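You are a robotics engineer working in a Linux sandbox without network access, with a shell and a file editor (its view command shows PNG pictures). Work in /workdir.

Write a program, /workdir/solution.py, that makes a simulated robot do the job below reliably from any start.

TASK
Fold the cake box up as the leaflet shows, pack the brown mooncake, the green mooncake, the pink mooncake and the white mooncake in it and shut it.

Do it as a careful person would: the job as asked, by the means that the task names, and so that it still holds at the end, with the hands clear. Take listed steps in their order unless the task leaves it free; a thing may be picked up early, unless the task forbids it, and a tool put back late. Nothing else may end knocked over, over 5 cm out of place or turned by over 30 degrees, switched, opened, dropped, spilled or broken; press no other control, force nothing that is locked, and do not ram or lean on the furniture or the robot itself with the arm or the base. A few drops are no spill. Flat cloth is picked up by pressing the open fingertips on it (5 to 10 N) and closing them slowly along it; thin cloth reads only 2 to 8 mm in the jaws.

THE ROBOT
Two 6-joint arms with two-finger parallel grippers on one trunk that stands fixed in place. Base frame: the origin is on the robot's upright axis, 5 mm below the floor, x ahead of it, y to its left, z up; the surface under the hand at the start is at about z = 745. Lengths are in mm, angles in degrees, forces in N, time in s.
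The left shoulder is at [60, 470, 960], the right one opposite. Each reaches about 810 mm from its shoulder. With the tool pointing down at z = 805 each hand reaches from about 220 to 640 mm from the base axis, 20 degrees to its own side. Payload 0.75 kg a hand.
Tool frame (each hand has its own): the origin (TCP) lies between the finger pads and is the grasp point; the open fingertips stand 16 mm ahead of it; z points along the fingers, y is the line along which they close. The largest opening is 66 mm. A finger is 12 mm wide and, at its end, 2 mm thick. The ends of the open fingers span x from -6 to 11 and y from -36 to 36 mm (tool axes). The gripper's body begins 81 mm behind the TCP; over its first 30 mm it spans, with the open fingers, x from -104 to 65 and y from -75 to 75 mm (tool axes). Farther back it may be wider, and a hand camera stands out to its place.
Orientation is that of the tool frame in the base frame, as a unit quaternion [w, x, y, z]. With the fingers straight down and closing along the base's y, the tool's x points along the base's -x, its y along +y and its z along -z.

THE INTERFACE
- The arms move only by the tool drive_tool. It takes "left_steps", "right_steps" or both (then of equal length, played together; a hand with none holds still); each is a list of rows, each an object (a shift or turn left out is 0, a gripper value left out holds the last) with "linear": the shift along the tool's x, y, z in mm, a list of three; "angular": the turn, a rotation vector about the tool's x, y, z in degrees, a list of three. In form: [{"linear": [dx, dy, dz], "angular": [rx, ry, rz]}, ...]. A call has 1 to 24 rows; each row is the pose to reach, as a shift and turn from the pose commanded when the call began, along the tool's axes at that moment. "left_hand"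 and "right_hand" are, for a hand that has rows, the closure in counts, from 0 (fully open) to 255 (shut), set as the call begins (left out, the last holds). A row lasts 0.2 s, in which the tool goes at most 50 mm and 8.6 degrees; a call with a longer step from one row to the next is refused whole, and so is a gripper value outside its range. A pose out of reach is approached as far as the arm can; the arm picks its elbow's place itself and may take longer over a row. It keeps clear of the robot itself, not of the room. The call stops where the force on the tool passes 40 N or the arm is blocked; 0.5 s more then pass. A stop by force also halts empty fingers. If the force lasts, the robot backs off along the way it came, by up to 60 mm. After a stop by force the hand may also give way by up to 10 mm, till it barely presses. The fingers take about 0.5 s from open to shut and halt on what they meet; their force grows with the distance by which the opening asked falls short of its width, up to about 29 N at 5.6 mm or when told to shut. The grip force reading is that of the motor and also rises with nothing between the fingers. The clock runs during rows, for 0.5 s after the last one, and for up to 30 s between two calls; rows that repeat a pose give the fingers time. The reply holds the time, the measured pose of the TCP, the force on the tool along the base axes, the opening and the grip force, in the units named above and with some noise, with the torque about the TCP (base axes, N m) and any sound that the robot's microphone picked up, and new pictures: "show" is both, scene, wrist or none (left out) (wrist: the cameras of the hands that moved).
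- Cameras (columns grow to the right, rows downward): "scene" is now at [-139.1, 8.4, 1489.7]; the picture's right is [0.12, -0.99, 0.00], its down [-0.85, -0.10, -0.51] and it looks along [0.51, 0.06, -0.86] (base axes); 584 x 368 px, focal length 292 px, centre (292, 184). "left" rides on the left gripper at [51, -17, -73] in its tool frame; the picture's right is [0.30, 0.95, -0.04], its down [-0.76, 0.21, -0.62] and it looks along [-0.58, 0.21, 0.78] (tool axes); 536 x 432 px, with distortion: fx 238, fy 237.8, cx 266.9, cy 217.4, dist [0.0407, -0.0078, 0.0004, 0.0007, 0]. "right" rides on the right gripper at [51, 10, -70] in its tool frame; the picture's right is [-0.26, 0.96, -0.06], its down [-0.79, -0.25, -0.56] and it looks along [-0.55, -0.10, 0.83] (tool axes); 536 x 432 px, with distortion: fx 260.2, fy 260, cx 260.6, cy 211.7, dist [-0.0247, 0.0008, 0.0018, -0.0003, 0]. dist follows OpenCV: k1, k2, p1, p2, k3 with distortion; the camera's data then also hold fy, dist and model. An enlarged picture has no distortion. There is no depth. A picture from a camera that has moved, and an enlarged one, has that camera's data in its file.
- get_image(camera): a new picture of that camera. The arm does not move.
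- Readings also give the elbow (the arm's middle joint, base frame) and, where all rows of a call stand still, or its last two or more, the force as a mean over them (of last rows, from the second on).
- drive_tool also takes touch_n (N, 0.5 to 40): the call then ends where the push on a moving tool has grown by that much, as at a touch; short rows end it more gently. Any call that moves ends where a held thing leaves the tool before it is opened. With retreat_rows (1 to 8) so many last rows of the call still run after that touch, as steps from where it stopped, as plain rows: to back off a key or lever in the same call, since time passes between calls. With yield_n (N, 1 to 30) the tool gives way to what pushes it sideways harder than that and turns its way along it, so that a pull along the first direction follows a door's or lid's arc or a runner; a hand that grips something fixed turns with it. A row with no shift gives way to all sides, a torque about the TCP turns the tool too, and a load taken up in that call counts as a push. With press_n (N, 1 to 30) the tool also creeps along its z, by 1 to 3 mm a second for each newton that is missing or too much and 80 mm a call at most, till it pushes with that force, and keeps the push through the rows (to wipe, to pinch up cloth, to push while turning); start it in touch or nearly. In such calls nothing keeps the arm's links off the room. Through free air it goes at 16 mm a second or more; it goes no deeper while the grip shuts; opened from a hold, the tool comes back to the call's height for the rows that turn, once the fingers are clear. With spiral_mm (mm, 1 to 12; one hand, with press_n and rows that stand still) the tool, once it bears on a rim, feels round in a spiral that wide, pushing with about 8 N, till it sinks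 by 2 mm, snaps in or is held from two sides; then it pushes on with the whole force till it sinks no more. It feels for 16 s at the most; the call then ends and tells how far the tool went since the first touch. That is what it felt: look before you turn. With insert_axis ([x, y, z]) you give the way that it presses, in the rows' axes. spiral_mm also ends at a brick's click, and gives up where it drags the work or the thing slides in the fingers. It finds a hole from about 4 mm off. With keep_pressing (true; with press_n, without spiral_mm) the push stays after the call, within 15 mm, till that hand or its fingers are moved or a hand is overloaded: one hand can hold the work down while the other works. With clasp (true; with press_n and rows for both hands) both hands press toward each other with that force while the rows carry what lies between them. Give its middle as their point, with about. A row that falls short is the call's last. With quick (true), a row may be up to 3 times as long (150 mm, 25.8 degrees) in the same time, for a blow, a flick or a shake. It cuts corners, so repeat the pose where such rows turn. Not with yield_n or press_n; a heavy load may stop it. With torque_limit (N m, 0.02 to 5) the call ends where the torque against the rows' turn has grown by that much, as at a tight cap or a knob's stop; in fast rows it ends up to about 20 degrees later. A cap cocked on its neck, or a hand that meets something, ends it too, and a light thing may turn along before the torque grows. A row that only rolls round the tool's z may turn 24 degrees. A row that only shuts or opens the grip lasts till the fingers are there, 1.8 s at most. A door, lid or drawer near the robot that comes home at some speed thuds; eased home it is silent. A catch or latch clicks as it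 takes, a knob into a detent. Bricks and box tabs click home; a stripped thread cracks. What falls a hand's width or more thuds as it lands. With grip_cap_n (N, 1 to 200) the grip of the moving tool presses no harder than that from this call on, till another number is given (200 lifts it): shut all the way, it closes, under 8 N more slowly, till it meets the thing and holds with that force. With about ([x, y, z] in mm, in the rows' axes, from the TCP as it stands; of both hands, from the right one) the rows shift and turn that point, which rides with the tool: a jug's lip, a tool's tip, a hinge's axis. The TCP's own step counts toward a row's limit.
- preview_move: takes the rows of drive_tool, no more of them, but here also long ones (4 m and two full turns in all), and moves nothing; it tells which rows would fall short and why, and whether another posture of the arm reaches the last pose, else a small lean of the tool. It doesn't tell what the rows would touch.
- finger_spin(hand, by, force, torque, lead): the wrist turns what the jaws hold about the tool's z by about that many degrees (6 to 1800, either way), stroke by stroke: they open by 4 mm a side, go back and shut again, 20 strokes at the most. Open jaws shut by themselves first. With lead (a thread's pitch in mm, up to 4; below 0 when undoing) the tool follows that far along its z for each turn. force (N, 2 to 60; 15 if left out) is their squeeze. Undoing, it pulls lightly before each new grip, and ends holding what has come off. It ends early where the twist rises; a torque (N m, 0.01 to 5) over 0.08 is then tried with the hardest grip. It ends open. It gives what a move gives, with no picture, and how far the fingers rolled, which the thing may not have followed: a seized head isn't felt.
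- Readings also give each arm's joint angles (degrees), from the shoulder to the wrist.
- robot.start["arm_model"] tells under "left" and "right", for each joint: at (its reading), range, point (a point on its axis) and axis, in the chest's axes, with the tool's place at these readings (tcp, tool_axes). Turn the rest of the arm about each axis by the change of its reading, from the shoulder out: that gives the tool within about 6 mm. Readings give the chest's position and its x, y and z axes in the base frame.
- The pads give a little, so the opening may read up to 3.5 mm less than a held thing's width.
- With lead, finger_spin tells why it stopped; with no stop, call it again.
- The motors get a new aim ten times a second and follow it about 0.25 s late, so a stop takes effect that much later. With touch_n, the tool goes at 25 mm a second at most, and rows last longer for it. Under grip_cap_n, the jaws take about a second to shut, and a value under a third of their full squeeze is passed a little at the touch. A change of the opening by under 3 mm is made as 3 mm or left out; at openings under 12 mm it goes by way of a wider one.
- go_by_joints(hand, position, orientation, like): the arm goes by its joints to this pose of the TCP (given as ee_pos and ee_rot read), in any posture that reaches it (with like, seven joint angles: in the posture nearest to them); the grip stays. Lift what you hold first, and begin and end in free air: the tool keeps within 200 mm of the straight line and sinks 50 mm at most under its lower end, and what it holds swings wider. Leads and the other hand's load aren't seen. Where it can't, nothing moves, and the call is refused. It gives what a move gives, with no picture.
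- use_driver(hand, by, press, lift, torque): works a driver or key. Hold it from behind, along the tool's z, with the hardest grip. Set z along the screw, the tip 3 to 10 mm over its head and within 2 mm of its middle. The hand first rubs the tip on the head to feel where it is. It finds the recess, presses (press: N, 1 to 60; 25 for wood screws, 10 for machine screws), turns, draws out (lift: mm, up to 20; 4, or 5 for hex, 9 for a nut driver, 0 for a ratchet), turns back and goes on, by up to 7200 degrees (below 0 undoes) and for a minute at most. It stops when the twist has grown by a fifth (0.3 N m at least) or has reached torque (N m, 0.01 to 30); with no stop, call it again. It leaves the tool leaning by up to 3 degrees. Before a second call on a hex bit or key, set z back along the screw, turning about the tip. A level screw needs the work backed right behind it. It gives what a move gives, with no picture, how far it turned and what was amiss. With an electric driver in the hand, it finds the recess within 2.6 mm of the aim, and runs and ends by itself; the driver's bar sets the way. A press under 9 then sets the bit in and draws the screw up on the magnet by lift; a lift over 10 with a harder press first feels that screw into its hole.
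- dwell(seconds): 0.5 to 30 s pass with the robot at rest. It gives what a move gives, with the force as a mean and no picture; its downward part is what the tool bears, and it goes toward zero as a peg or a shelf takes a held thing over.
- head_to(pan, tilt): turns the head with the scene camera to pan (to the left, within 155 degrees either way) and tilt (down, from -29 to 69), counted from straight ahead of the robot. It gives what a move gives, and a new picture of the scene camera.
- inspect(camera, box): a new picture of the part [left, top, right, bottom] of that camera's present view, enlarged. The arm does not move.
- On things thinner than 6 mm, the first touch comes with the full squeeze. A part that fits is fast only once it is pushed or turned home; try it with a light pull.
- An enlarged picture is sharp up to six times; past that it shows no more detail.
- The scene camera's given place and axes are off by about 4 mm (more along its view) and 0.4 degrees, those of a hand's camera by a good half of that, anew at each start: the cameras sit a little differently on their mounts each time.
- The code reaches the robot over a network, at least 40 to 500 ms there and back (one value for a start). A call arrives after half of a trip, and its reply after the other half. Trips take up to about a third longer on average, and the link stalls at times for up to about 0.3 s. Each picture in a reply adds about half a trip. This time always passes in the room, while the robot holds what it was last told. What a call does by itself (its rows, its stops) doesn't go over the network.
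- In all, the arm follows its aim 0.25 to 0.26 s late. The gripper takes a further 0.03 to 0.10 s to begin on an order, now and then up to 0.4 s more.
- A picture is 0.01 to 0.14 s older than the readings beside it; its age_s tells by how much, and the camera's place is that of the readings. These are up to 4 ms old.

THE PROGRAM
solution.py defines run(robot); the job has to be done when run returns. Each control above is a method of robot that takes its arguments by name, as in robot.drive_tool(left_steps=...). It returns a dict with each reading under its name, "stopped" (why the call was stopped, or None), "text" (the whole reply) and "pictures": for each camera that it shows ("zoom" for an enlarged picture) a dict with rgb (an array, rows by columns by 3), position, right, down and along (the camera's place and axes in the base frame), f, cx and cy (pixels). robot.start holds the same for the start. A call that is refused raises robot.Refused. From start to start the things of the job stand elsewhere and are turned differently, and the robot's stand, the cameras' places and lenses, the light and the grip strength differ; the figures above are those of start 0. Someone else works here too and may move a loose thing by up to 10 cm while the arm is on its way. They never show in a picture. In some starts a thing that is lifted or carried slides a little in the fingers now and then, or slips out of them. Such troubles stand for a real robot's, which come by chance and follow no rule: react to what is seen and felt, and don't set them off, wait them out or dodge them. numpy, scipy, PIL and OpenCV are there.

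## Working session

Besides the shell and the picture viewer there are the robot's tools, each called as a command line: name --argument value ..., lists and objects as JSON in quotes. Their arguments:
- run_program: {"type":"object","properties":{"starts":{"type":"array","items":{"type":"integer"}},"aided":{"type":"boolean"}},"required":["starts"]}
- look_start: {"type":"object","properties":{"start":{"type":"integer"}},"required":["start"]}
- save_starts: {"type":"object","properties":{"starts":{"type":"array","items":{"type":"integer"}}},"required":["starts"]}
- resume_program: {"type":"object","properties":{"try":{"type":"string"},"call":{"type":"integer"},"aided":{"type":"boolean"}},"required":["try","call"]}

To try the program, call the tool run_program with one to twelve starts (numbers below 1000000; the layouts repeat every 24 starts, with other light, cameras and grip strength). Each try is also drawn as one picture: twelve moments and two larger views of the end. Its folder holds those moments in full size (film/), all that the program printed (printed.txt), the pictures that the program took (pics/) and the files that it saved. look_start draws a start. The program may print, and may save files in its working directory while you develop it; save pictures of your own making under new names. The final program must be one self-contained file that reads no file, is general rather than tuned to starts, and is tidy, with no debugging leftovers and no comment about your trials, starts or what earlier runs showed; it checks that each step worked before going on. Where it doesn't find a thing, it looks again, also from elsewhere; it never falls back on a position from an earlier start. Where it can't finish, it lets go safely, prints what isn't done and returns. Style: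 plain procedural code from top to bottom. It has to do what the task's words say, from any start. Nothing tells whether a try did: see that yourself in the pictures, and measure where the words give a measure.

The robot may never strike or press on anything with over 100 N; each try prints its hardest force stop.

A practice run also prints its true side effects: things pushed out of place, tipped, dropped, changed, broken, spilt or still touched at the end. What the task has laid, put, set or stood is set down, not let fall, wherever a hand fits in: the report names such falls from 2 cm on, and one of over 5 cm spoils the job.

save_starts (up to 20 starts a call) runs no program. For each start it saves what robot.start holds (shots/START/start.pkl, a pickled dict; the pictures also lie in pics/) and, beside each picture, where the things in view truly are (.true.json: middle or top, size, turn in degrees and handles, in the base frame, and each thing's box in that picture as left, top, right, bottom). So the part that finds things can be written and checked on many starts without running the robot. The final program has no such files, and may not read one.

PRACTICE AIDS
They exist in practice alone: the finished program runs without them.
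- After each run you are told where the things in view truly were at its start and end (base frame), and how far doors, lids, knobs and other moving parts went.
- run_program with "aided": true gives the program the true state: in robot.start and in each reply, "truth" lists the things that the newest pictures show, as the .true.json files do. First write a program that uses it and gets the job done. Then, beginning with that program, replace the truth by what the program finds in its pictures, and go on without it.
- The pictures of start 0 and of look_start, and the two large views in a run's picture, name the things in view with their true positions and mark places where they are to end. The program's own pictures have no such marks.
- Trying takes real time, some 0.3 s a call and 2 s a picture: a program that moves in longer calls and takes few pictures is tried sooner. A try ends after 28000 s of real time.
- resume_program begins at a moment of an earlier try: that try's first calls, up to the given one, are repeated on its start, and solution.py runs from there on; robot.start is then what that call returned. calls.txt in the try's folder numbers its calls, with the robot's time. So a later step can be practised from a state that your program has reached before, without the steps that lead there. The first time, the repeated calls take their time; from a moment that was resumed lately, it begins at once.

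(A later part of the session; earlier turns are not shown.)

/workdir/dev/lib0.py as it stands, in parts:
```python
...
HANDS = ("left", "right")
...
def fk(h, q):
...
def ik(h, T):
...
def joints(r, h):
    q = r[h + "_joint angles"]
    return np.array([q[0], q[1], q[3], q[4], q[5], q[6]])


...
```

```bash
cd /workdir; cat > tools/plot.py <<'E'
import numpy as np,cv2
def scatter(sets,title,w=440,h=300,line=False):
    im=np.full((h,w,3),255,np.uint8)
    A=np.vstack([np.c_[s[0],s[1]] for s in sets]);lo=np.nanmin(A,0);hi=np.nanmax(A,0);sp=np.maximum(hi-lo,1e-6)
    f=lambda x,y:(int(40+(x-lo[0])/sp[0]*(w-50)),int(h-20-(y-lo[1])/sp[1]*(h-40)))
    cv2.line(im,f(0,lo[1]),f(0,hi[1]),(200,200,200));cv2.line(im,f(lo[0],0),f(hi[0],0),(200,200,200))
    cols=[(255,0,0),(0,0,255),(0,160,0),(0,140,255),(200,0,200),(0,0,0),(160,160,0)]
    for k,s in enumerate(sets):
        pts=[f(x,y) for x,y in zip(s[0],s[1]) if np.isfinite(x+y)]
        for p in pts: cv2.circle(im,p,2,cols[k%7],-1)
        if line: cv2.polylines(im,[np.array(pts)],False,cols[k%7])
    cv2.putText(im,title,(60,12),0,.45,(0,0,0))
    for t,p in ((lo[0],(40,h-4)),(hi[0],(w-50,h-4)),(lo[1],(0,h-22)),(hi[1],(0,24))): cv2.putText(im,f'{t:.2f}',p,0,.4,(0,0,0))
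    return im
def sheet(ims,cols,out='/tmp/a.png'):
    ims=list(ims)
    while len(ims)%cols: ims.append(ims[0]*0)
    cv2.imwrite(out,np.vstack([np.hstack(ims[i:i+cols]) for i in range(0,len(ims),cols)]))
E
cat > /tmp/k.py <<'E'
exec(open('/workdir/dev/lib0.py').read());exec(open('/workdir/tools/plot.py').read())
np.set_printoptions(precision=2)
def jac(h,q):
    T=fk(h,q)[0];J=[]
    for e in np.eye(6):
        U=fk(h,q+e*.01)[0]
        J.append(np.r_[(U[:3,3]-T[:3,3])/1000,Rot.from_matrix(U[:3,:3]@T[:3,:3].T).as_rotvec()]/np.radians(.01))
    return np.array(J).T
ims=[]
for h in HANDS:
    sets=[]
    for run in ('005_start12','005_start13','006_start12','010_start12'):
        L=pickle.load(open(f'/workdir/runs/{run}/log.pkl','rb'))
        E=[];TT=[]
        for l in L:
            r=l['r']
            if 'left_ee_pos' not in r: continue
            q=joints(r,h)
            if ik(h,l['cmd'][h])[1]>595: continue
            E.append(ik(h,l['cmd'][h])[0]-q);TT.append(-jac(h,q).T@np.r_[r[h+'_force'],r[h+'_wrist_torque']])
        sets.append((np.array(E),np.array(TT)))
        print(h,run,[np.polyfit(np.radians(sets[-1][0][:,j]),sets[-1][1][:,j],1).round(1).tolist() for j in range(6)])
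    ims+=[scatter([(s[0][:,j],s[1][:,j]) for s in sets],f'{h} j{j}') for j in range(6)]
sheet(ims,3)
print(L[7]['r']['text'])
E
python3 /tmp/k.py
```

```text
left 005_start12 [[20.5, -0.3], [-1.6, -0.2], [264.6, 1.1], [13.8, 0.1], [150.1, 0.5], [2.5, -0.1]]
left 005_start13 [[13.5, -0.1], [33.2, -0.0], [99.3, 1.2], [-5.2, -0.0], [49.4, 0.4], [6.9, -0.1]]
left 006_start12 [[-53.5, -0.6], [174.7, 0.6], [163.6, 0.6], [0.8, -0.1], [-49.0, -0.1], [2.8, -0.0]]
left 010_start12 [[26.5, 0.1], [80.9, 0.2], [-28.4, -0.1], [6.4, -0.1], [115.2, -0.5], [1.2, 0.0]]
right 005_start12 [[56.4, 0.1], [50.9, 0.2], [95.3, 0.2], [18.2, -0.3], [201.2, 1.1], [13.3, -0.0]]
right 005_start13 [[62.8, -0.0], [-3.3, -0.2], [272.1, 0.5], [12.9, -0.2], [93.5, 0.7], [9.6, -0.0]]
right 006_start12 [[24.4, -0.4], [108.9, 0.9], [233.1, -1.6], [9.8, -0.1], [160.6, 1.5], [7.2, -0.1]]
right 010_start12 [[-58.8, -0.1], [50.8, -0.0], [-7054.7, -0.2], [1.8, -0.1], [63.8, -0.1], [-24.3, -0.0]]
t: 12.8
left_ee_pos: [307.2, -10.2, 767.9]
left_ee_rot: [0.039, 0.654, 0.754, 0.045]
left_force: [-8.3, 12.6, 5.7]
left_mean force: [-7.71, 11.76, 5.0]
left_wrist_torque: [-0.07, 0.05, 0.05]
left_finger_gap: 65.9
left_grip_force: 0.1
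left_joint angles: [65.1, 50.0, 0.0, 68.0, -7.5, 60.2, -13.2]
left_elbow: [173.1, 227.0, 1107.0]
right_ee_pos: [378.7, -353.6, 1076.4]
right_ee_rot: [-0.009, -0.001, 1.0, -0.001]
right_force: [-1.9, 0.3, 0.4]
right_mean force: [-1.21, 0.23, -0.88]
right_wrist_torque: [-0.08, -0.07, -0.05]
right_finger_gap: 65.9
right_grip_force: 0.1
right_joint angles: [19.9, -3.1, 0.0, 90.6, 0.2, 93.6, 19.8]
right_elbow: [101.0, -455.0, 1262.8]
left joints allow a turn about the tool's z of: [160.0, -180.0]
chest position: [-0.0, 0.0, 960.2]
chest axes: [[1.0, 0.0, 0.0001], [0.0, 1.0, 0.0], [-0.0001, 0.0, 1.0]]
head pan, tilt: [-0.1, 52.5]/tmp/k.py:22: RankWarning: Polyfit may be poorly conditioned
  print(h,run,[np.polyfit(np.radians(sets[-1][0][:,j]),sets[-1][1][:,j],1).round(1).tolist() for j in range(6)])
/tmp/k.py:22: RankWarning: Polyfit may be poorly conditioned
  print(h,run,[np.polyfit(np.radians(sets[-1][0][:,j]),sets[-1][1][:,j],1).round(1).tolist() for j in range(6)])
/tmp/k.py:22: RankWarning: Polyfit may be poorly conditioned
  print(h,run,[np.polyfit(np.radians(sets[-1][0][:,j]),sets[-1][1][:,j],1).round(1).tolist() for j in range(6)])
/tmp/k.py:22: RankWarning: Polyfit may be poorly conditioned
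  print(h,run,[np.polyfit(np.radians(sets[-1][0][:,j]),sets[-1][1][:,j],1).round(1).tolist() for j in range(6)])
/tmp/k.py:22: RankWarning: Polyfit may be poorly conditioned
  print(h,run,[np.polyfit(np.radians(sets[-1][0][:,j]),sets[-1][1][:,j],1).round(1).tolist() for j in range(6)])
```

View /tmp/a.png

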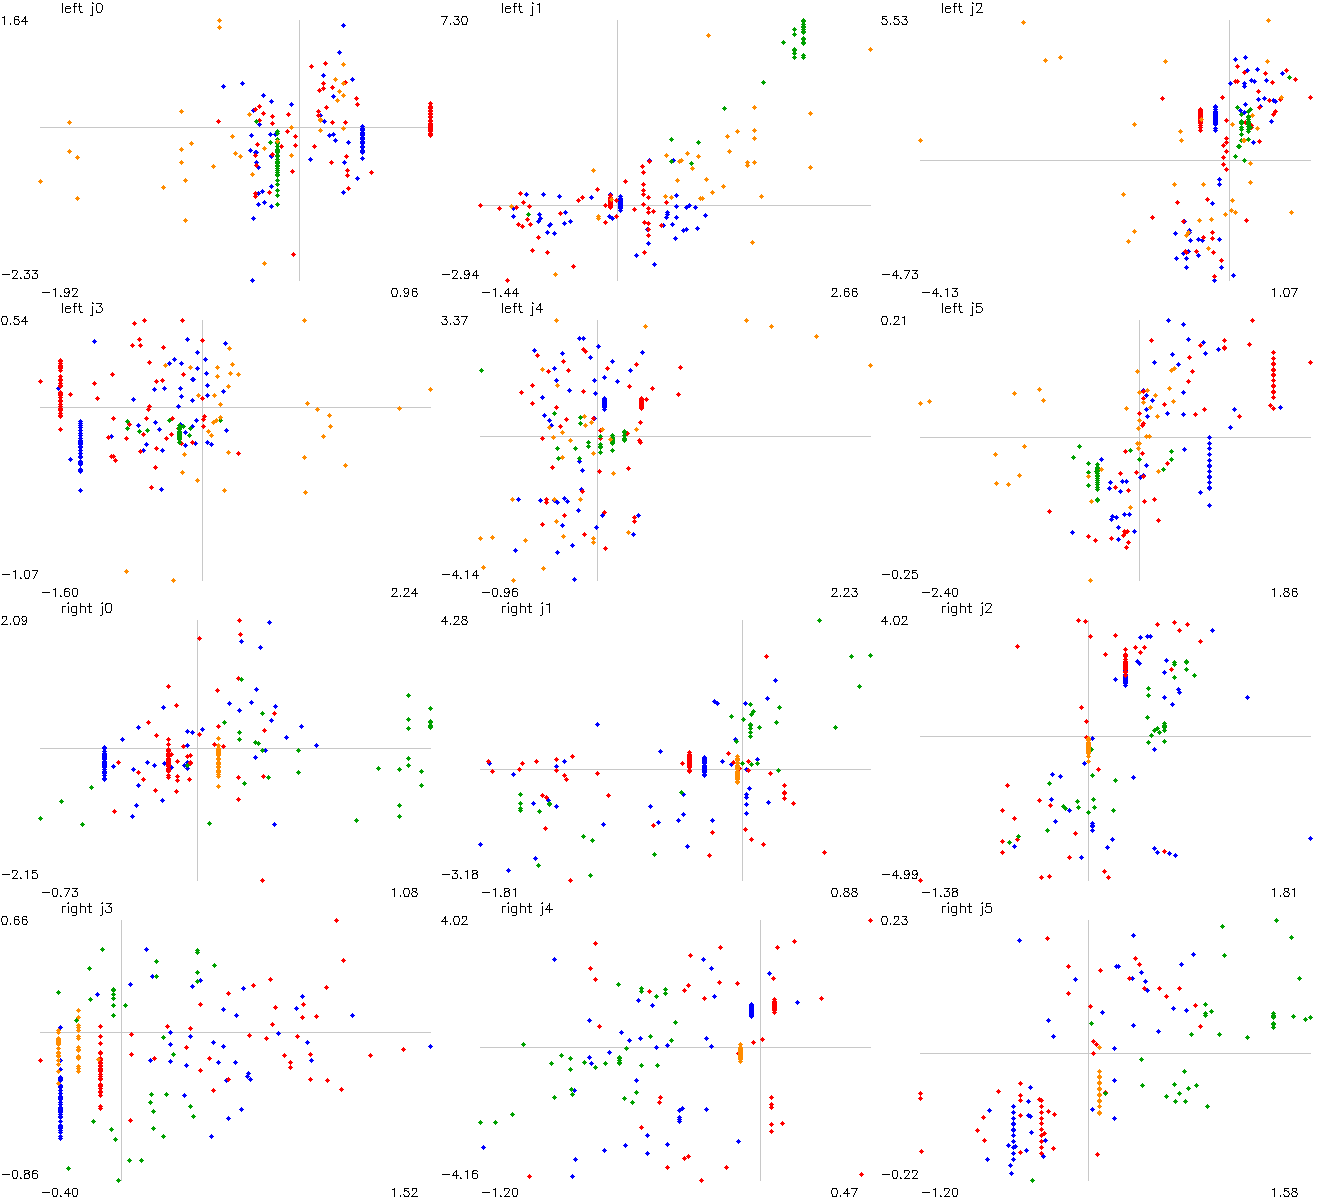

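```bash
cd /workdir && ls -la . dev tools && cat dev/lib0.py dev/lib1.py dev/vis0.py && cat tools/mk.sh
```

```text
.:
total 48
drwxr-xr-x  8 agent agent  4096 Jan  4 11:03 .
drwxr-xr-x 22 root  root   4096 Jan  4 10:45 ..
drwxr-xr-x  2 agent agent  4096 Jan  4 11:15 dev
drwxr-xr-x  2 agent agent  4096 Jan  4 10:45 pics
drwxr-xr-x 12 agent agent  4096 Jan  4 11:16 runs
drwxr-xr-x 26 agent agent  4096 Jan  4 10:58 shots
-rw-r--r--  1 agent agent 14065 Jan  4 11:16 solution.py
drwxr-xr-x  3 agent agent  4096 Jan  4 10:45 start0
drwxr-xr-x  2 agent agent  4096 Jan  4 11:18 tools

dev:
total 44
drwxr-xr-x 2 agent agent 4096 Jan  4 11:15 .
drwxr-xr-x 8 agent agent 4096 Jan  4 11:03 ..
-rw-r--r-- 1 agent agent 1188 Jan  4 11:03 e1.py
-rw-r--r-- 1 agent agent 1318 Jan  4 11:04 e2.py
-rw-r--r-- 1 agent agent 1215 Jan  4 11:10 e3.py
-rw-r--r-- 1 agent agent 1083 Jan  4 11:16 e4.py
-rw-r--r-- 1 agent agent 5576 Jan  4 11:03 lib0.py
-rw-r--r-- 1 agent agent 2563 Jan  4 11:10 lib1.py
-rw-r--r-- 1 agent agent 4843 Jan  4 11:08 vis0.py

tools:
total 20
drwxr-xr-x 2 agent agent 4096 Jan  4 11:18 .
drwxr-xr-x 8 agent agent 4096 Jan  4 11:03 ..
-rw-r--r-- 1 agent agent   77 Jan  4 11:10 mk.sh
-rw-r--r-- 1 agent agent  771 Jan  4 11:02 mont.py
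-rw-r--r-- 1 agent agent 1093 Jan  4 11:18 plot.py
import pickle
import numpy as np
import cv2
from scipy.spatial.transform import Rotation as Rot
np.set_printoptions(suppress=True, precision=1, linewidth=200)

HANDS = ("left", "right")
SIDE = {"left": 1.0, "right": -1.0}
S = {"cmd": {}, "last": None, "log": [], "truth": {}, "n": 0}


def unit(v):
    v = np.asarray(v, float)
    return v / np.linalg.norm(v)


def rot(axis, deg):
    return Rot.from_rotvec(unit(axis) * np.radians(deg)).as_matrix()


def pose(R, p):
    T = np.eye(4)
    T[:3, :3] = R
    T[:3, 3] = p
    return T


def read_pose(r, h):
    w, x, y, z = r[h + "_ee_rot"]
    return pose(Rot.from_quat([x, y, z, w]).as_matrix(), r[h + "_ee_pos"])


X, Y, Z = np.eye(3)
TOOL0 = np.array([[0, 0, 1.], [0, 1, 0], [-1, 0, 0]])


def fk(h, q):
    s = SIDE[h]
    R1 = rot(Z, -s * q[0])
    R2 = R1 @ rot(Y, q[1])
    R3 = R2 @ rot(Y, q[2] - 90)
    R6 = R3 @ rot(X, -s * q[3]) @ rot(Y, q[4]) @ rot(X, -s * q[5])
    sh = np.array([60, 470 * s, 960.])
    el = sh + R2 @ [59.55, 0, 300]
    wr = el + R3 @ [300, 0, 0]
    return pose(R6 @ TOOL0, wr + R6 @ [199.7, 0, 0]), el, wr


def ik(h, T):
    s = SIDE[h]
    w = T[:3, 3] - 199.7 * T[:3, 2] - [60, 470 * s, 960.]
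    az = np.degrees(np.arctan2(w[1], w[0]))
    d = np.linalg.norm(w)
    a, b = 305.85, 300.0
    dd = min(d, a + b - 1e-3)
    elev = np.degrees(np.arcsin(w[2] / d))
    al = np.degrees(np.arccos((a * a + dd * dd - b * b) / (2 * a * dd)))
    be = np.degrees(np.arccos((b * b + dd * dd - a * a) / (2 * b * dd)))
    q1 = 90 - (elev + al) - 11.227
    q2 = 90 - (elev - be) - q1
    M = (rot(Z, az) @ rot(Y, q1 + q2 - 90)).T @ T[:3, :3] @ TOOL0.T
    q4 = np.degrees(np.arccos(np.clip(M[0, 0], -1, 1)))
    q3 = np.degrees(np.arctan2(M[1, 0], -M[2, 0]))
    q5 = np.degrees(np.arctan2(M[0, 1], M[0, 2]))
    return np.array([-s * az, q1, q2, -s * q3, q4, -s * q5]), d


def joints(r, h):
    q = r[h + "_joint angles"]
    return np.array([q[0], q[1], q[3], q[4], q[5], q[6]])


def note(r, tag=""):
    S["n"] += 1
    if "left_ee_pos" in r:
        S["last"] = r
    for t in r.get("truth") or []:
        S["truth"][t["name"].replace("cake box ", "")] = dict(t, n=S["n"])
    S["log"].append(dict(n=S["n"], tag=tag, cmd={h: S["cmd"][h].copy() for h in S["cmd"]}, r={k: v for k, v in r.items() if k != "pictures"},
                         pics={k: {a: b for a, b in v.items()} for k, v in (r.get("pictures") or {}).items()}))
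    return r


def dump():
    pickle.dump(S["log"], open("log.pkl", "wb"))


def begin(robot):
    S["robot"] = robot
    for h in HANDS:
        S["cmd"][h] = read_pose(robot.start, h)
    S["n"] = -1
    note(robot.start)


def between(A, B, u):
    rv = Rot.from_matrix(A[:3, :3].T @ B[:3, :3]).as_rotvec()
    return pose(A[:3, :3] @ Rot.from_rotvec(rv * u).as_matrix(), A[:3, 3] + u * (B[:3, 3] - A[:3, 3]))


def apart(A, B):
    return np.linalg.norm(A[:3, 3] - B[:3, 3]), np.degrees(Rot.from_matrix(A[:3, :3].T @ B[:3, :3]).magnitude())


def move(left=None, right=None, lgap=None, rgap=None, mm=40, deg=8, hold=0, show=None, tag="", **kw):
    ways = {h: (w if isinstance(w, list) else [w]) for h, w in (("left", left), ("right", right)) if w is not None}
    gaps = {h: g for h, g in (("left", lgap), ("right", rgap)) if g is not None}
    for h in gaps:
        ways.setdefault(h, [S["cmd"][h]])
    n = max(len(w) for w in ways.values())
    ways = {h: [S["cmd"][h]] + w + [w[-1]] * (n - len(w)) for h, w in ways.items()}
    rows = {h: [] for h in ways}
    for i in range(n):
        k = 1
        for w in ways.values():
            d, a = apart(w[i], w[i + 1])
            k = max(k, int(np.ceil(d / mm)), int(np.ceil(a / deg)))
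        for h, w in ways.items():
            rows[h] += [between(w[i], w[i + 1], (j + 1) / k) for j in range(k)]
    for h in rows:
        rows[h] += [rows[h][-1]] * hold
    total = len(next(iter(rows.values())))
    for i in range(0, total, 24):
        args = dict(kw)
        for h in rows:
            inv = np.linalg.inv(S["cmd"][h])
            ds = [inv @ T for T in rows[h][i:i + 24]]
            args[h + "_steps"] = [{"linear": D[:3, 3].tolist(), "angular": np.degrees(Rot.from_matrix(D[:3, :3]).as_rotvec()).tolist()} for D in ds]
            if h in gaps:
                args[h + "_hand"] = int(round(255 * (1 - np.clip(gaps[h] / 66, 0, 1))))
        if show and i + 24 >= total:
            args["show"] = show
        r = S["robot"].drive_tool(**args)
        for h in rows:
            S["cmd"][h] = rows[h][i:i + 24][-1]
        note(r, tag)
        if r["stopped"]:
            print("STOPPED", S["n"], tag, r["stopped"])
            break
    return r


def project(cam, P):
    d = np.asarray(P, float) - cam["position"]
    z = d @ cam["along"]
    return np.stack([cam["cx"] + cam["f"] * (d @ cam["right"]) / z, cam["cy"] + cam["f"] * (d @ cam["down"]) / z], -1)


def zoom(P, half, tag=""):
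    cam = S["scene"]
    c = project(cam, P)
    w = half * cam["f"] / ((np.asarray(P) - cam["position"]) @ cam["along"])
    b = [int(max(0, c[0] - w)), int(max(0, c[1] - w * .63)), int(min(584, c[0] + w)), int(min(368, c[1] + w * .63))]
    return note(S["robot"].inspect(camera="scene", box=b), tag)


def head_at(P):
    d = np.asarray(P) - [-135, 0, 1495]
    r = note(S["robot"].head_to(pan=float(np.degrees(np.arctan2(d[1], d[0]))), tilt=float(np.degrees(np.arctan2(-d[2], np.hypot(d[0], d[1]))))), "head")
    S["scene"] = r["pictures"]["scene"]
    return r


def axes(z, y):
    z = unit(z)
    x = unit(np.cross(y, z))
    return np.stack([x, np.cross(z, x), z], 1)


DOWN = axes(-Z, Y)

TIP = pose(np.eye(3), [2.5, 0, 16])
OFF = {"left": np.array([-0.72, -0.14, 0.02, 1.65, 0.66, 3.93]), "right": np.array([-0.23, -0.36, 0.03, 0.82, 0.44, 1.11])}
BIAS = {h: np.zeros(3) for h in HANDS}
SHORT = {'left side': 'LS', 'right side': 'RS', 'left front ear': 'LF', 'right front ear': 'RF', 'left back ear': 'LB', 'right back ear': 'RB', 'front wall': 'FW', 'wall top': 'WT',
         'inner wall': 'IW', 'back wall': 'BW', 'lid': 'LID', 'left lid wing': 'LW', 'right lid wing': 'RW', 'lid flap': 'FL'}


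def tool(az, tilt, roll):
    return rot(Z, az) @ rot(Y, -tilt) @ DOWN @ rot(Z, roll)


def to_cmd(h, T):
    q, d = ik(h, T @ np.linalg.inv(TIP))
    if d > 600 or abs(q[5]) > 172 or abs(q[3]) > 172 or q[4] > 124:
        print('  LIMIT', h, q, d)
    C = fk(h, q - OFF[h])[0]
    C[:3, 3] += BIAS[h]
    return C


def tip(h):
    return fk(h, ik(h, read_pose(S["last"], h))[0] + OFF[h])[0] @ TIP


def boxpose():
    b = S['truth']['cake box']
    return pose(rot(Z, b['yaw']), [b['centre'][0], b['centre'][1], S['B'][2, 3]])


def report(tag):
    r = S['last']
    b = S['truth']['cake box']
    s = f"{S['n']:3d} {tag:10s} " + ' '.join(f"{v}{S['truth'][k]['now']:.0f}" + ('' if S['truth'][k]['n'] == S['n'] else '?') for k, v in SHORT.items() if k in S['truth'] and abs(S['truth'][k]['now']) > .5)
    s += f" | box {at(np.linalg.inv(S['B']), b['centre'])} {b['yaw']} t{b['tilt']}"
    for h in HANDS:
        p = at(np.linalg.inv(S['B']), tip(h)[:3, 3])
        if p[2] < 200:
            s += f" | {h[0]} {p} g{r[h + '_finger_gap']:.0f}/{r[h + '_grip_force']:.0f} F{np.array(r[h + '_force']) @ S['B'][:3, :3]}"
    snd = [l for l in r['text'].split('\n') if 'sound' in l or 'heard' in l]
    print(s, *snd)


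def go(left=None, right=None, tag='', joint=False, look=False, **kw):
    a = {}
    for h, w in (("left", left), ("right", right)):
        if w is not None:
            a[h] = [to_cmd(h, S['B'] @ T) for T in (w if isinstance(w, list) else [w])]
            if joint:
                q0, q = ik(h, S['cmd'][h])[0], ik(h, a[h][-1])[0]
                a[h] = [fk(h, q0 + (q - q0) * u)[0] for u in np.linspace(0, 1, 6)[1:]]
    r = move(tag=tag, **a, **kw)
    if r['stopped']:
        for h in a:
            S['cmd'][h] = read_pose(r, h)
    if look:
        zoom(at(S['B'], S.get('eye', [0, 0, 20])), S.get('wide', 230))
    report(tag)
    return r


def settle(h, T):
    BIAS[h] += (S['B'] @ T)[:3, 3] - tip(h)[:3, 3]
    go(**{h: T}, tag='settle')


def P(R, x, y, z, fy=0):
    return pose(R, np.array([x, y, z]) - fy * R[:, 1])

HALF = [(0, -183.5), (29.7, -183.5), (32.7, -186.5), (63, -186.5), (66, -183.5), (81, -183.5), (84.3, -129), (88.5, -128.5), (88.5, -80), (90, -74), (90.3, -133), (126, -133),
        (136, -113), (136, -73.5), (138, -73.5), (138, 73.5), (136, 73.5), (136, 112), (126, 132), (90.3, 132), (90.3, 74), (86.7, 74), (86.7, 128), (83, 128), (83, 135),
        (91, 136.5), (99, 141.5), (108, 151), (117, 164.5), (125.3, 181), (125.3, 247), (83.3, 264.5), (83, 271), (77, 271.5), (65.3, 313), (0, 313)]
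OUTLINE = np.array(HALF + [(-x, y) for x, y in HALF[-2:0:-1]], float)
SLOTS = [np.array([(29.3, -72.5), (29.3, -67.7), (66.5, -67.7), (66.5, -72.5)]), np.array([(-66.5, -72.5), (-66.5, -67.7), (-29.3, -67.7), (-29.3, -72.5)])]


def along_edges(poly, step):
    pts, nrm, idx = [], [], []
    for i, (a, b) in enumerate(zip(poly, np.roll(poly, -1, 0))):
        n = int(np.linalg.norm(b - a) / step)
        for u in (np.arange(n) + .5) / max(n, 1):
            pts.append(a + u * (b - a))
            nrm.append(unit([b[1] - a[1], a[0] - b[0]]))
            idx.append(i)
    return np.array(pts), np.array(nrm), np.array(idx)


def cam_pose(cam):
    u, _, vt = np.linalg.svd(np.stack([cam["right"], cam["down"], cam["along"]], 1))
    return pose(u @ vt, cam["position"])


def pixels(cam, C, P):
    d = (np.asarray(P, float) - C[:3, 3]) @ C[:3, :3]
    z = np.maximum(d[..., 2], 1.0)
    x, y = d[..., 0] / z, d[..., 1] / z
    if cam.get("dist") is not None:
        k1, k2, p1, p2, k3 = cam["dist"]
        r2 = np.minimum(x * x + y * y, 3.5)
        g = 1 + r2 * (k1 + r2 * (k2 + r2 * k3))
        x, y = x * g + 2 * p1 * x * y + p2 * (r2 + 2 * x * x), y * g + p1 * (r2 + 2 * y * y) + 2 * p2 * x * y
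    return np.stack([cam["cx"] - .5 + cam["f"] * x, cam["cy"] - .5 + cam.get("fy", cam["f"]) * y], -1)


def at(T, P):
    return np.asarray(P, float) @ T[:3, :3].T + T[:3, 3]


FINGER = np.array([(x, y, z) for z, xs, ys in ((16, (-3.5, 8.5), (0, 2)), (-34, (-22, 20), (3, 24)), (-48, (-28, 28), (4, 27)), (-60, (-29, 28), (5, 28))) for x in xs for y in ys], float)


def finger_mask(cam, M, gap, grow=8):
    m = np.zeros(cam["rgb"].shape[:2], np.uint8)
    for s in (-1, 1):
        P = (FINGER + [0, gap / 2, 0]) * [1, s, 1]
        cv2.fillConvexPoly(m, cv2.convexHull(np.clip(pixels(cam, M, P), -3000, 3000).astype(np.int32)), 1)
    return cv2.dilate(m, np.ones((2 * grow + 1, 2 * grow + 1), np.uint8))


def sample(img, uv):
    uv = uv.astype(np.float32)
    return cv2.remap(img, uv[..., 0], uv[..., 1], cv2.INTER_LINEAR, borderMode=cv2.BORDER_REPLICATE)


def find_edges(cam, mask, uv, n, reach):
    rgb = cam["rgb"].astype(np.float32)
    t = np.arange(-reach - 3, reach + 3.01, .5)
    line = uv[:, None] + t[None, :, None] * n[:, None]
    tang = np.stack([-n[:, 1], n[:, 0]], 1)[:, None]
    c = sum(sample(rgb, line + k * tang) for k in (-1, 0, 1)) / 3
    H, W = mask.shape
    bad = (sample(mask.astype(np.float32), line) > 0) | (line[..., 0] < 1) | (line[..., 0] > W - 2) | (line[..., 1] < 1) | (line[..., 1] > H - 2)
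    red = c[..., 0] - c[..., 1]
    rel = red / (c[..., 0] + c[..., 1] + 12)
    g = (red[:, 4:-8] - red[:, 8:-4])
    ok = (rel[:, :-12] > .24) & (rel[:, 12:] < .14) & ~bad[:, :-12] & ~bad[:, 12:]
    tt = t[6:-6]
    sc = g * ok * (1 - .5 * np.abs(tt) / reach)
    i = np.clip(sc.argmax(1), 1, len(tt) - 2)
    k = np.arange(len(uv))
    a, b, d = g[k, i - 1], g[k, i], g[k, i + 1]
    off = tt[i] + .5 * np.clip(.5 * (a - d) / np.minimum(a - 2 * b + d, -1e-3), -1, 1)
    return uv + off[:, None] * n, sc[k, i] > 8


def twist(v):
    return pose(Rot.from_rotvec(np.radians(v[3:])).as_matrix(), v[:3])


def fit_cam(cam, mask, C, B, reaches=(30, 20, 12, 6, 3, 3)):
    p, n, _ = along_edges(OUTLINE, 4)
    P = at(B, np.c_[p, np.zeros(len(p))])
    Tn = np.c_[-n[:, 1], n[:, 0], np.zeros(len(p))] @ B[:3, :3].T
    v = np.zeros(6)
    for reach in reaches:
        uv = pixels(cam, C @ twist(v), P)
        tg = pixels(cam, C @ twist(v), P + Tn) - uv
        nn = np.stack([-tg[:, 1], tg[:, 0]], 1)
        nn /= np.linalg.norm(nn, axis=1)[:, None] + 1e-9
        hit, ok = find_edges(cam, mask, np.clip(uv, -999, 1999), nn, reach)
        if ok.sum() < 20:
            return None
        for it in range(5):
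            f = lambda v: ((pixels(cam, C @ twist(v), P[ok]) - hit[ok]) * nn[ok]).sum(1)
            r = f(v)
            J = np.stack([(f(v + e * .01) - r) / .01 for e in np.eye(6)], 1)
            w = 1 / (1 + (r / (reach / 5)) ** 2)
            prior = np.diag([1 / 15 ** 2] * 3 + [1 / 4 ** 2] * 3) * (reach / 3) ** 2
            H = J.T @ (J * w[:, None]) + prior
            v = v - np.linalg.solve(H, J.T @ (w * r) + prior @ v)
    return dict(C=C @ twist(v), n=ok.sum(), rms=np.median(np.abs(r)), cov=np.linalg.inv(H), hit=hit, ok=ok, nn=nn, uv=pixels(cam, C @ twist(v), P), r=r)
cd /workdir; cat dev/lib0.py dev/vis0.py dev/lib1.py dev/$1.py > solution.py
```

```bash
cd /workdir && cat dev/e4.py && cat dev/e3.py && ls runs && ls runs/010* && cat runs/010*/printed.txt | tail -60
```

```text
def run(robot):
    begin(robot)
    S['B']=pose(rot(Z,14.15),[416.3,22.2,752.2])
    head_at([400,0,800])
    R0=tool(-90,0,0)
    def Q(th,z,g,x=-75): return P(rot(Y,th)@R0,x,0,z,g/2)
    go(left=Q(-5,100,66,-78),joint=True,tag='up')
    S['eye']=[-80,0,20];S['wide']=180
    for top,dg in ((25,5),(40,8),(40,4)):
        S['B']=boxpose()
        go(left=Q(-5,20,66,-78),lgap=66,tag='low')
        settle('left',Q(-5,20,66,-78))
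        for z in (10,5):
            go(left=Q(-5,z,66,-78),tag=f'press{z}',hold=2,mm=3)
        go(left=Q(-5,5,66,-66),tag=f'slide',hold=2,mm=3)
        go(left=Q(-2.3,-3,66,-70),tag=f'press',hold=2,mm=3,show='wrist')
        go(lgap=59,tag=f'close',show='wrist')
        go(left=[Q(th,-3,62,-72) for th in np.arange(-2+dg,top,dg)],tag=f'roll',show='wrist')
        go(left=Q(top,-3,45,-72),lgap=45,tag=f'close',show='wrist')
        go(left=Q(top,-3,66,-72),lgap=66,tag=f'open',hold=2)
        go(left=Q(top,80,66,-72),tag=f'up',hold=2,look=True)
        go(left=Q(0,80,66,-78),tag=f'up')
    note(robot.dwell(seconds=10));report('wait')
    dump()

def run(robot):
    begin(robot)
    S['B']=pose(rot(Z,14.15),[416.3,22.2,752.2])
    head_at([400,0,800])
    Rl=tool(-70,30,0)
    Rr=tool(0,35,-90)
    go(left=P(Rl,20,30,100),right=P(Rr,-146,-20,100,33*np.sign(-Rr[2,1])),lgap=0,joint=True,tag='up')
    f=33*np.sign(-Rr[2,1])
    go(left=P(Rl,20,30,10),right=P(Rr,-146,-20,10,f),tag='low')
    settle('left',P(Rl,20,30,10));settle('right',P(Rr,-146,-20,10,f))
    for z in (4,0,-3,-6,-9):
        go(left=P(Rl,20,30,z),tag=f'press{z}',hold=2)
    for z in (2,0,-2,-4,-6):
        go(right=P(Rr,-146,-20,z,f),tag=f'down{z}',hold=2)
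    S['eye']=[-80,0,20];S['wide']=180
    for x in (-140,-136,-132,-128):
        go(right=P(Rr,x,-20,-4,f),tag=f'in{x}',hold=2,look=x>-135)
    for x,z in ((-128,0),(-128,4),(-127,10),(-124,18),(-118,26),(-105,32),(-95,35)):
        go(right=P(Rr,x,-20,z,f),tag=f'lift{z}',mm=3,look=True)
    go(right=P(Rr,-135,-20,35,f),tag=f'back',mm=10,look=True)
    for x in (-88,-75,-62,-50):
        go(right=P(Rr,x,-20,32 if x<-70 else 25,f),tag=f'push{x}',mm=6,look=True)
        go(right=P(Rr,-135,-20,32,f),tag=f'back',mm=10,look=True)
    note(robot.dwell(seconds=10));go(right=P(Rr,-135,-20,32,f),tag=f'wait',look=True)
    dump()
003_start2
004_start12
005_start12
005_start13
005_start15
006_start12
007_start12
008_start12
009_start12
010_start12
calls.txt
film
film.png
log.pkl
pics
printed.txt
solution.py
  2 up          | box [-0.3 -0.1 -1.2] 14.0 t0 | l [-107.8   -0.9   97.9] g66/0 F[ 2.6 -7.4  1.3]
  3 low         | box [ 0.   0.  -1.2] 14.0 t0 | l [-106.7   -2.3   25.6] g66/0 F[ 1.3 -1.4  2.9]
  4 settle      | box [ 0.   0.  -1.2] 14.0 t0 | l [-109.9    0.1   15.3] g66/0 F[ 0.8 -3.3  2.7]
  5 press10     | box [ 0.   0.  -1.2] 14.0 t0 | l [-110.2    0.4    6.2] g66/0 F[1.3 0.3 3.4]
  6 press5      | box [ 0.   0.  -1.2] 14.0 t0 | l [-110.4    0.3    1.6] g66/0 F[2.  0.  2.8]
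  7 slide       | box [ 0.   0.  -1.2] 14.0 t0 | l [-110.4    0.3    0.4] g66/0 F[-5.  14.2  5.7]
  8 press       | box [ 0.   0.  -1.2] 14.0 t0 | l [-110.3    0.2   -1.3] g66/0 F[-3.8 13.7 10.8]
  9 close       | box [-1.   0.2 -1.2] 14.0 t0 | l [-109.2   -0.3   -1.3] g59/0 F[-2.9 13.5 10.3]
 10 roll        | box [-0.2 -1.  -1.2] 14.0 t0 | l [-106.1   -1.5   12.1] g58/0 F[-5.1 13.7  7.9]
 11 close       | box [-1.5 -1.7 -1.2] 14.0 t0 | l [-104.3   -1.4   10.2] g44/0 F[-7.4 16.2 11.1]
 12 open        | box [ 3.2 -3.9 -1.2] 14.0 t0 | l [-108.7   -4.    14.7] g64/0 F[  2.8 -11.9   8.5]
 14 up          | box [ 2.7 -1.7 -1.2] 14.0 t0 | l [-110.4    8.    73. ] g66/0 F[-0.6  0.4 -5.3]
 15 up          | box [ 2.7 -1.7 -1.2] 14.0 t0 | l [-114.5    3.4   63.7] g66/0 F[  5.4 -16.5  -4.1]
 16 low         | box [ 0.   0.  -1.2] 14.0 t0 | l [-112.1   -0.    16.9] g66/0 F[ 1.3 -1.7  3.1]
 17 settle      | box [ 0.   0.  -1.2] 14.0 t0 | l [-111.7    2.    13.7] g66/0 F[-2.3  9.4  3.6]
 18 press10     | box [ 0.   0.  -1.2] 14.0 t0 | l [-111.7    2.     3.9] g66/0 F[-1.8  8.5  3.9]
 19 press5      | box [ 0.   0.  -1.2] 14.0 t0 | l [-111.8    2.6    0.1] g66/0 F[-1.6  7.8  5.1]
 20 slide       | box [ 0.   0.  -1.2] 14.0 t0 | l [-111.8    1.9    0.1] g66/0 F[-4.9 13.2  7.4]
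 21 press       | box [ 0.   0.  -1.2] 14.0 t0 | l [-111.4    1.9   -1.4] g66/0 F[-5.  16.4 12.4]
 22 close       | box [-0.5 -1.9 -1.2] 14.0 t0 | l [-108.6    0.    -1.3] g59/0 F[-3.6 11.1 11.6]
 23 roll        | box [ 0.2 -3.2 -1.2] 14.0 t0 | l [-101.1   -2.2   19.2] g58/0 F[-8.7 16.8 10.1]
  LIMIT left [ 47.2  74.   26.9  34.8  99.2 -29.4] 600.1664997670615
 24 close       | box [ 0.  -4.1 -1.2] 14.0 t0 | l [-100.3   -1.2   15.4] g44/0 F[-9.5 18.5  8. ]
 25 open        | box [ 2.7 -5.8 -1.2] 14.0 t0 | l [-104.9   -3.4   21.9] g64/0 F[  7.4 -15.8   5.8]
 27 up          | box [ 2.2 -3.6 -1.2] 14.0 t0 | l [-105.9    5.3   84.7] g66/0 F[ 5.  -7.3 -5. ]
 28 up          | box [ 2.2 -3.6 -1.2] 14.0 t0 | l [-118.     4.6   66.9] g66/0 F[  3.4 -16.1  -3.2]
 29 low         | box [ 0.  -0.  -1.2] 14.0 t0 | l [-114.5    0.2   18.5] g66/0 F[ 0.4 -2.3  3.3]
 30 settle      | box [ 0.  -0.  -1.2] 14.0 t0 | l [-114.     0.8   15.1] g66/0 F[-1.   5.5  3.1]
 31 press10     | box [ 0.  -0.  -1.2] 14.0 t0 | l [-113.7   -0.4    7.9] g66/0 F[-0.8 -1.6  2.8]
 32 press5      | box [ 0.  -0.  -1.2] 14.0 t0 | l [-113.7   -0.8    2.7] g66/0 F[-0.7 -0.1  3.3]
 33 slide       | box [ 0.  -0.  -1.2] 14.0 t0 | l [-112.9   -0.6    0.9] g66/0 F[-4.9 13.5  5.6]
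 34 press       | box [ 0.  -0.  -1.2] 14.0 t0 | l [-113.1   -0.3   -0.5] g66/0 F[-4.4 14.4  8.1]
 35 close       | box [ 0.  -0.  -1.2] 14.0 t0 | l [-114.4   -0.8   -0.9] g60/2 F[-2.1  0.4  7.6]
 36 roll        | box [ 2.9 -0.7 -1.2] 14.0 t0 | l [-105.4   -2.2   18.8] g58/0 F[-9.5 16.9  7.8]
  LIMIT left [ 47.1  77.8  19.2  35.2 102.4 -27.1] 604.4004953503304
 37 close       | box [ 2.9 -0.7 -1.2] 14.0 t0 | l [-102.4   -0.    14.6] g44/0 F[-11.7  18.8   6.5]
  LIMIT left [ 47.8  73.4  26.8  35.   99.4 -28.4] 600.2533407369392
 38 open        | box [ 6.8 -1.7 -1.2] 15.0 t0 | l [-106.6   -2.2   20.9] g65/0 F[  8.2 -18.2   3.7]
  LIMIT left [ 47.8  67.3  23.1  36.4 107.4 -22.6] 602.6197840520387
 40 up          | box [ 7.3  0.2 -1.2] 14.0 t0 | l [-108.1    7.    82.4] g66/0 F[ 0.6 -1.  -5.7]
 41 up          | box [ 7.3  0.2 -1.2] 14.0 t0 | l [-120.9    5.1   67.4] g66/0 F[  3.2 -16.8  -3.4]
 42 wait        | box [ 7.3  0.2 -1.2] 14.0 t0 | l [-119.5    5.5   67.5] g66/0 F[  3.8 -15.6  -2.8]
```

```bash
cd /workdir && ls runs/010_start12/pics runs/009_start12/pics shots/12 shots/12/* && cat shots/12/pics/*scene.true.json | head -150
```

```text
shots/12/start.pkl

runs/009_start12/pics:
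000_left.json
000_left.png
000_right.json
000_right.png
000_scene.json
000_scene.png
001_scene.json
001_scene.png
011_left.json
011_left.png
012_left.json
012_left.png
013_left.json
013_left.png
015_left.json
015_left.png
016_left.json
016_left.png
017_left.json
017_left.png
018_left.json
018_left.png
020_left.json
020_left.png
021_left.json
021_left.png
022_left.json
022_left.png
023_left.json
023_left.png
025_left.json
025_left.png
026_left.json
026_left.png
027_left.json
027_left.png
028_left.json
028_left.png
030_left.json
030_left.png
031_left.json
031_left.png
032_zoom.json
032_zoom.png

runs/010_start12/pics:
000_left.json
000_left.png
000_right.json
000_right.png
000_scene.json
000_scene.png
001_scene.json
001_scene.png
010_left.json
010_left.png
011_left.json
011_left.png
012_left.json
012_left.png
013_left.json
013_left.png
017_zoom.json
017_zoom.png
026_left.json
026_left.png
027_left.json
027_left.png
028_left.json
028_left.png
030_left.json
030_left.png
033_zoom.json
033_zoom.png
042_left.json
042_left.png
043_left.json
043_left.png
044_left.json
044_left.png
046_left.json
046_left.png
049_zoom.json
049_zoom.png

shots/12:
pics
start.pkl

shots/12/pics:
000_left.json
000_left.png
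000_left.true.json
000_right.json
000_right.png
000_right.true.json
000_scene.json
000_scene.png
000_scene.true.json
{"time_s": 0.0, "things": [{"name": "cake box", "centre": [416.0, 22.0, 751.0], "size": [173.0, 153.0, 3.0], "yaw": 14.0, "tilt": 0, "foot_top_z": [749.0, 752.0], "box": [284, 145, 338, 191]}, {"name": "brown mooncake", "centre": [438.0, -201.0, 764.0], "size": [48.0, 48.0, 28.0], "yaw": 20.0, "tilt": 0, "foot_top_z": [749.0, 778.0], "box": [371, 159, 387, 175]}, {"name": "cake box inside", "top": [416.0, 24.0, 752.0], "size": [146.0, 116.0], "yaw": 14.0}, {"name": "green mooncake", "centre": [343.0, -290.0, 764.0], "size": [48.0, 48.0, 28.0], "yaw": -156.0, "tilt": 0, "foot_top_z": [749.0, 778.0], "box": [400, 186, 418, 203]}, {"name": "pink mooncake", "centre": [315.0, -201.0, 764.0], "size": [48.0, 48.0, 28.0], "yaw": 108.0, "tilt": 0, "foot_top_z": [749.0, 778.0], "box": [371, 190, 389, 208]}, {"name": "white mooncake", "centre": [564.0, -297.0, 764.0], "size": [48.0, 48.0, 28.0], "yaw": 137.0, "tilt": 0, "foot_top_z": [749.0, 778.0], "box": [397, 134, 413, 148]}, {"name": "cake box left side", "centre": [308.0, -5.0, 751.0], "moves": "turns", "axis": [-0.25, 0.97, 0.0], "pivot": [332.0, 1.0, 751.0], "now": 0.0, "shut_open": [90.0, 0.0], "box": [290, 186, 340, 206]}, {"name": "cake box left back ear", "centre": [283.0, 94.0, 751.0], "handles": [[287.0, 117.0, 751.0]], "moves": "turns", "axis": [0.97, 0.25, 0.0], "pivot": [289.0, 66.0, 751.0], "now": 0.0, "shut_open": [90.0, 0.0], "box": [272, 192, 293, 206]}, {"name": "cake box back wall", "centre": [391.0, 121.0, 751.0], "moves": "turns", "axis": [0.97, 0.25, 0.0], "pivot": [398.0, 97.0, 751.0], "now": -0.0, "shut_open": [90.0, 0.0], "box": [269, 149, 290, 193]}, {"name": "cake box left front ear", "centre":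 [333.0, -105.0, 751.0], "handles": [[348.0, -124.0, 751.0]], "moves": "turns", "axis": [-0.97, -0.25, 0.0], "pivot": [325.0, -76.0, 751.0], "now": -0.0, "shut_open": [90.0, 0.0], "box": [337, 185, 358, 200]}, {"name": "cake box front wall", "centre": [441.0, -77.0, 751.0], "moves": "turns", "axis": [-0.97, -0.25, 0.0], "pivot": [435.0, -52.0, 751.0], "now": -0.0, "shut_open": [90.0, 0.0], "box": [328, 143, 354, 187]}, {"name": "cake box wall top", "centre": [449.0, -105.0, 751.0], "moves": "turns", "axis": [-0.97, -0.25, 0.0], "pivot": [448.0, -101.0, 751.0], "now": -0.0, "shut_open": [90.0, 0.0], "box": [342, 144, 355, 184]}, {"name": "cake box right side", "centre": [525.0, 50.0, 751.0], "moves": "turns", "axis": [0.25, -0.97, 0.0], "pivot": [500.0, 44.0, 751.0], "now": -0.0, "shut_open": [90.0, 0.0], "box": [284, 135, 326, 149]}, {"name": "cake box inner wall", "centre": [455.0, -132.0, 751.0], "handles": [[460.0, -149.0, 751.0]], "moves": "turns", "axis": [-0.97, -0.25, 0.0], "pivot": [449.0, -108.0, 751.0], "now": -0.0, "shut_open": [90.0, 0.0], "box": [344, 143, 370, 184]}, {"name": "cake box left lid wing", "centre": [268.0, 194.0, 751.0], "handles": [[250.0, 201.0, 751.0]], "moves": "turns", "axis": [-0.25, 0.97, 0.0], "pivot": [288.0, 195.0, 751.0], "now": 0.0, "shut_open": [90.0, 0.0], "box": [229, 192, 271, 208]}, {"name": "cake box right back ear", "centre": [500.0, 148.0, 751.0], "handles": [[490.0, 169.0, 751.0]], "moves": "turns", "axis": [0.97, 0.25, 0.0], "pivot": [508.0, 121.0, 751.0], "now": 0.0, "shut_open": [90.0, 0.0], "box": [267, 138, 285, 150]}]}
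```

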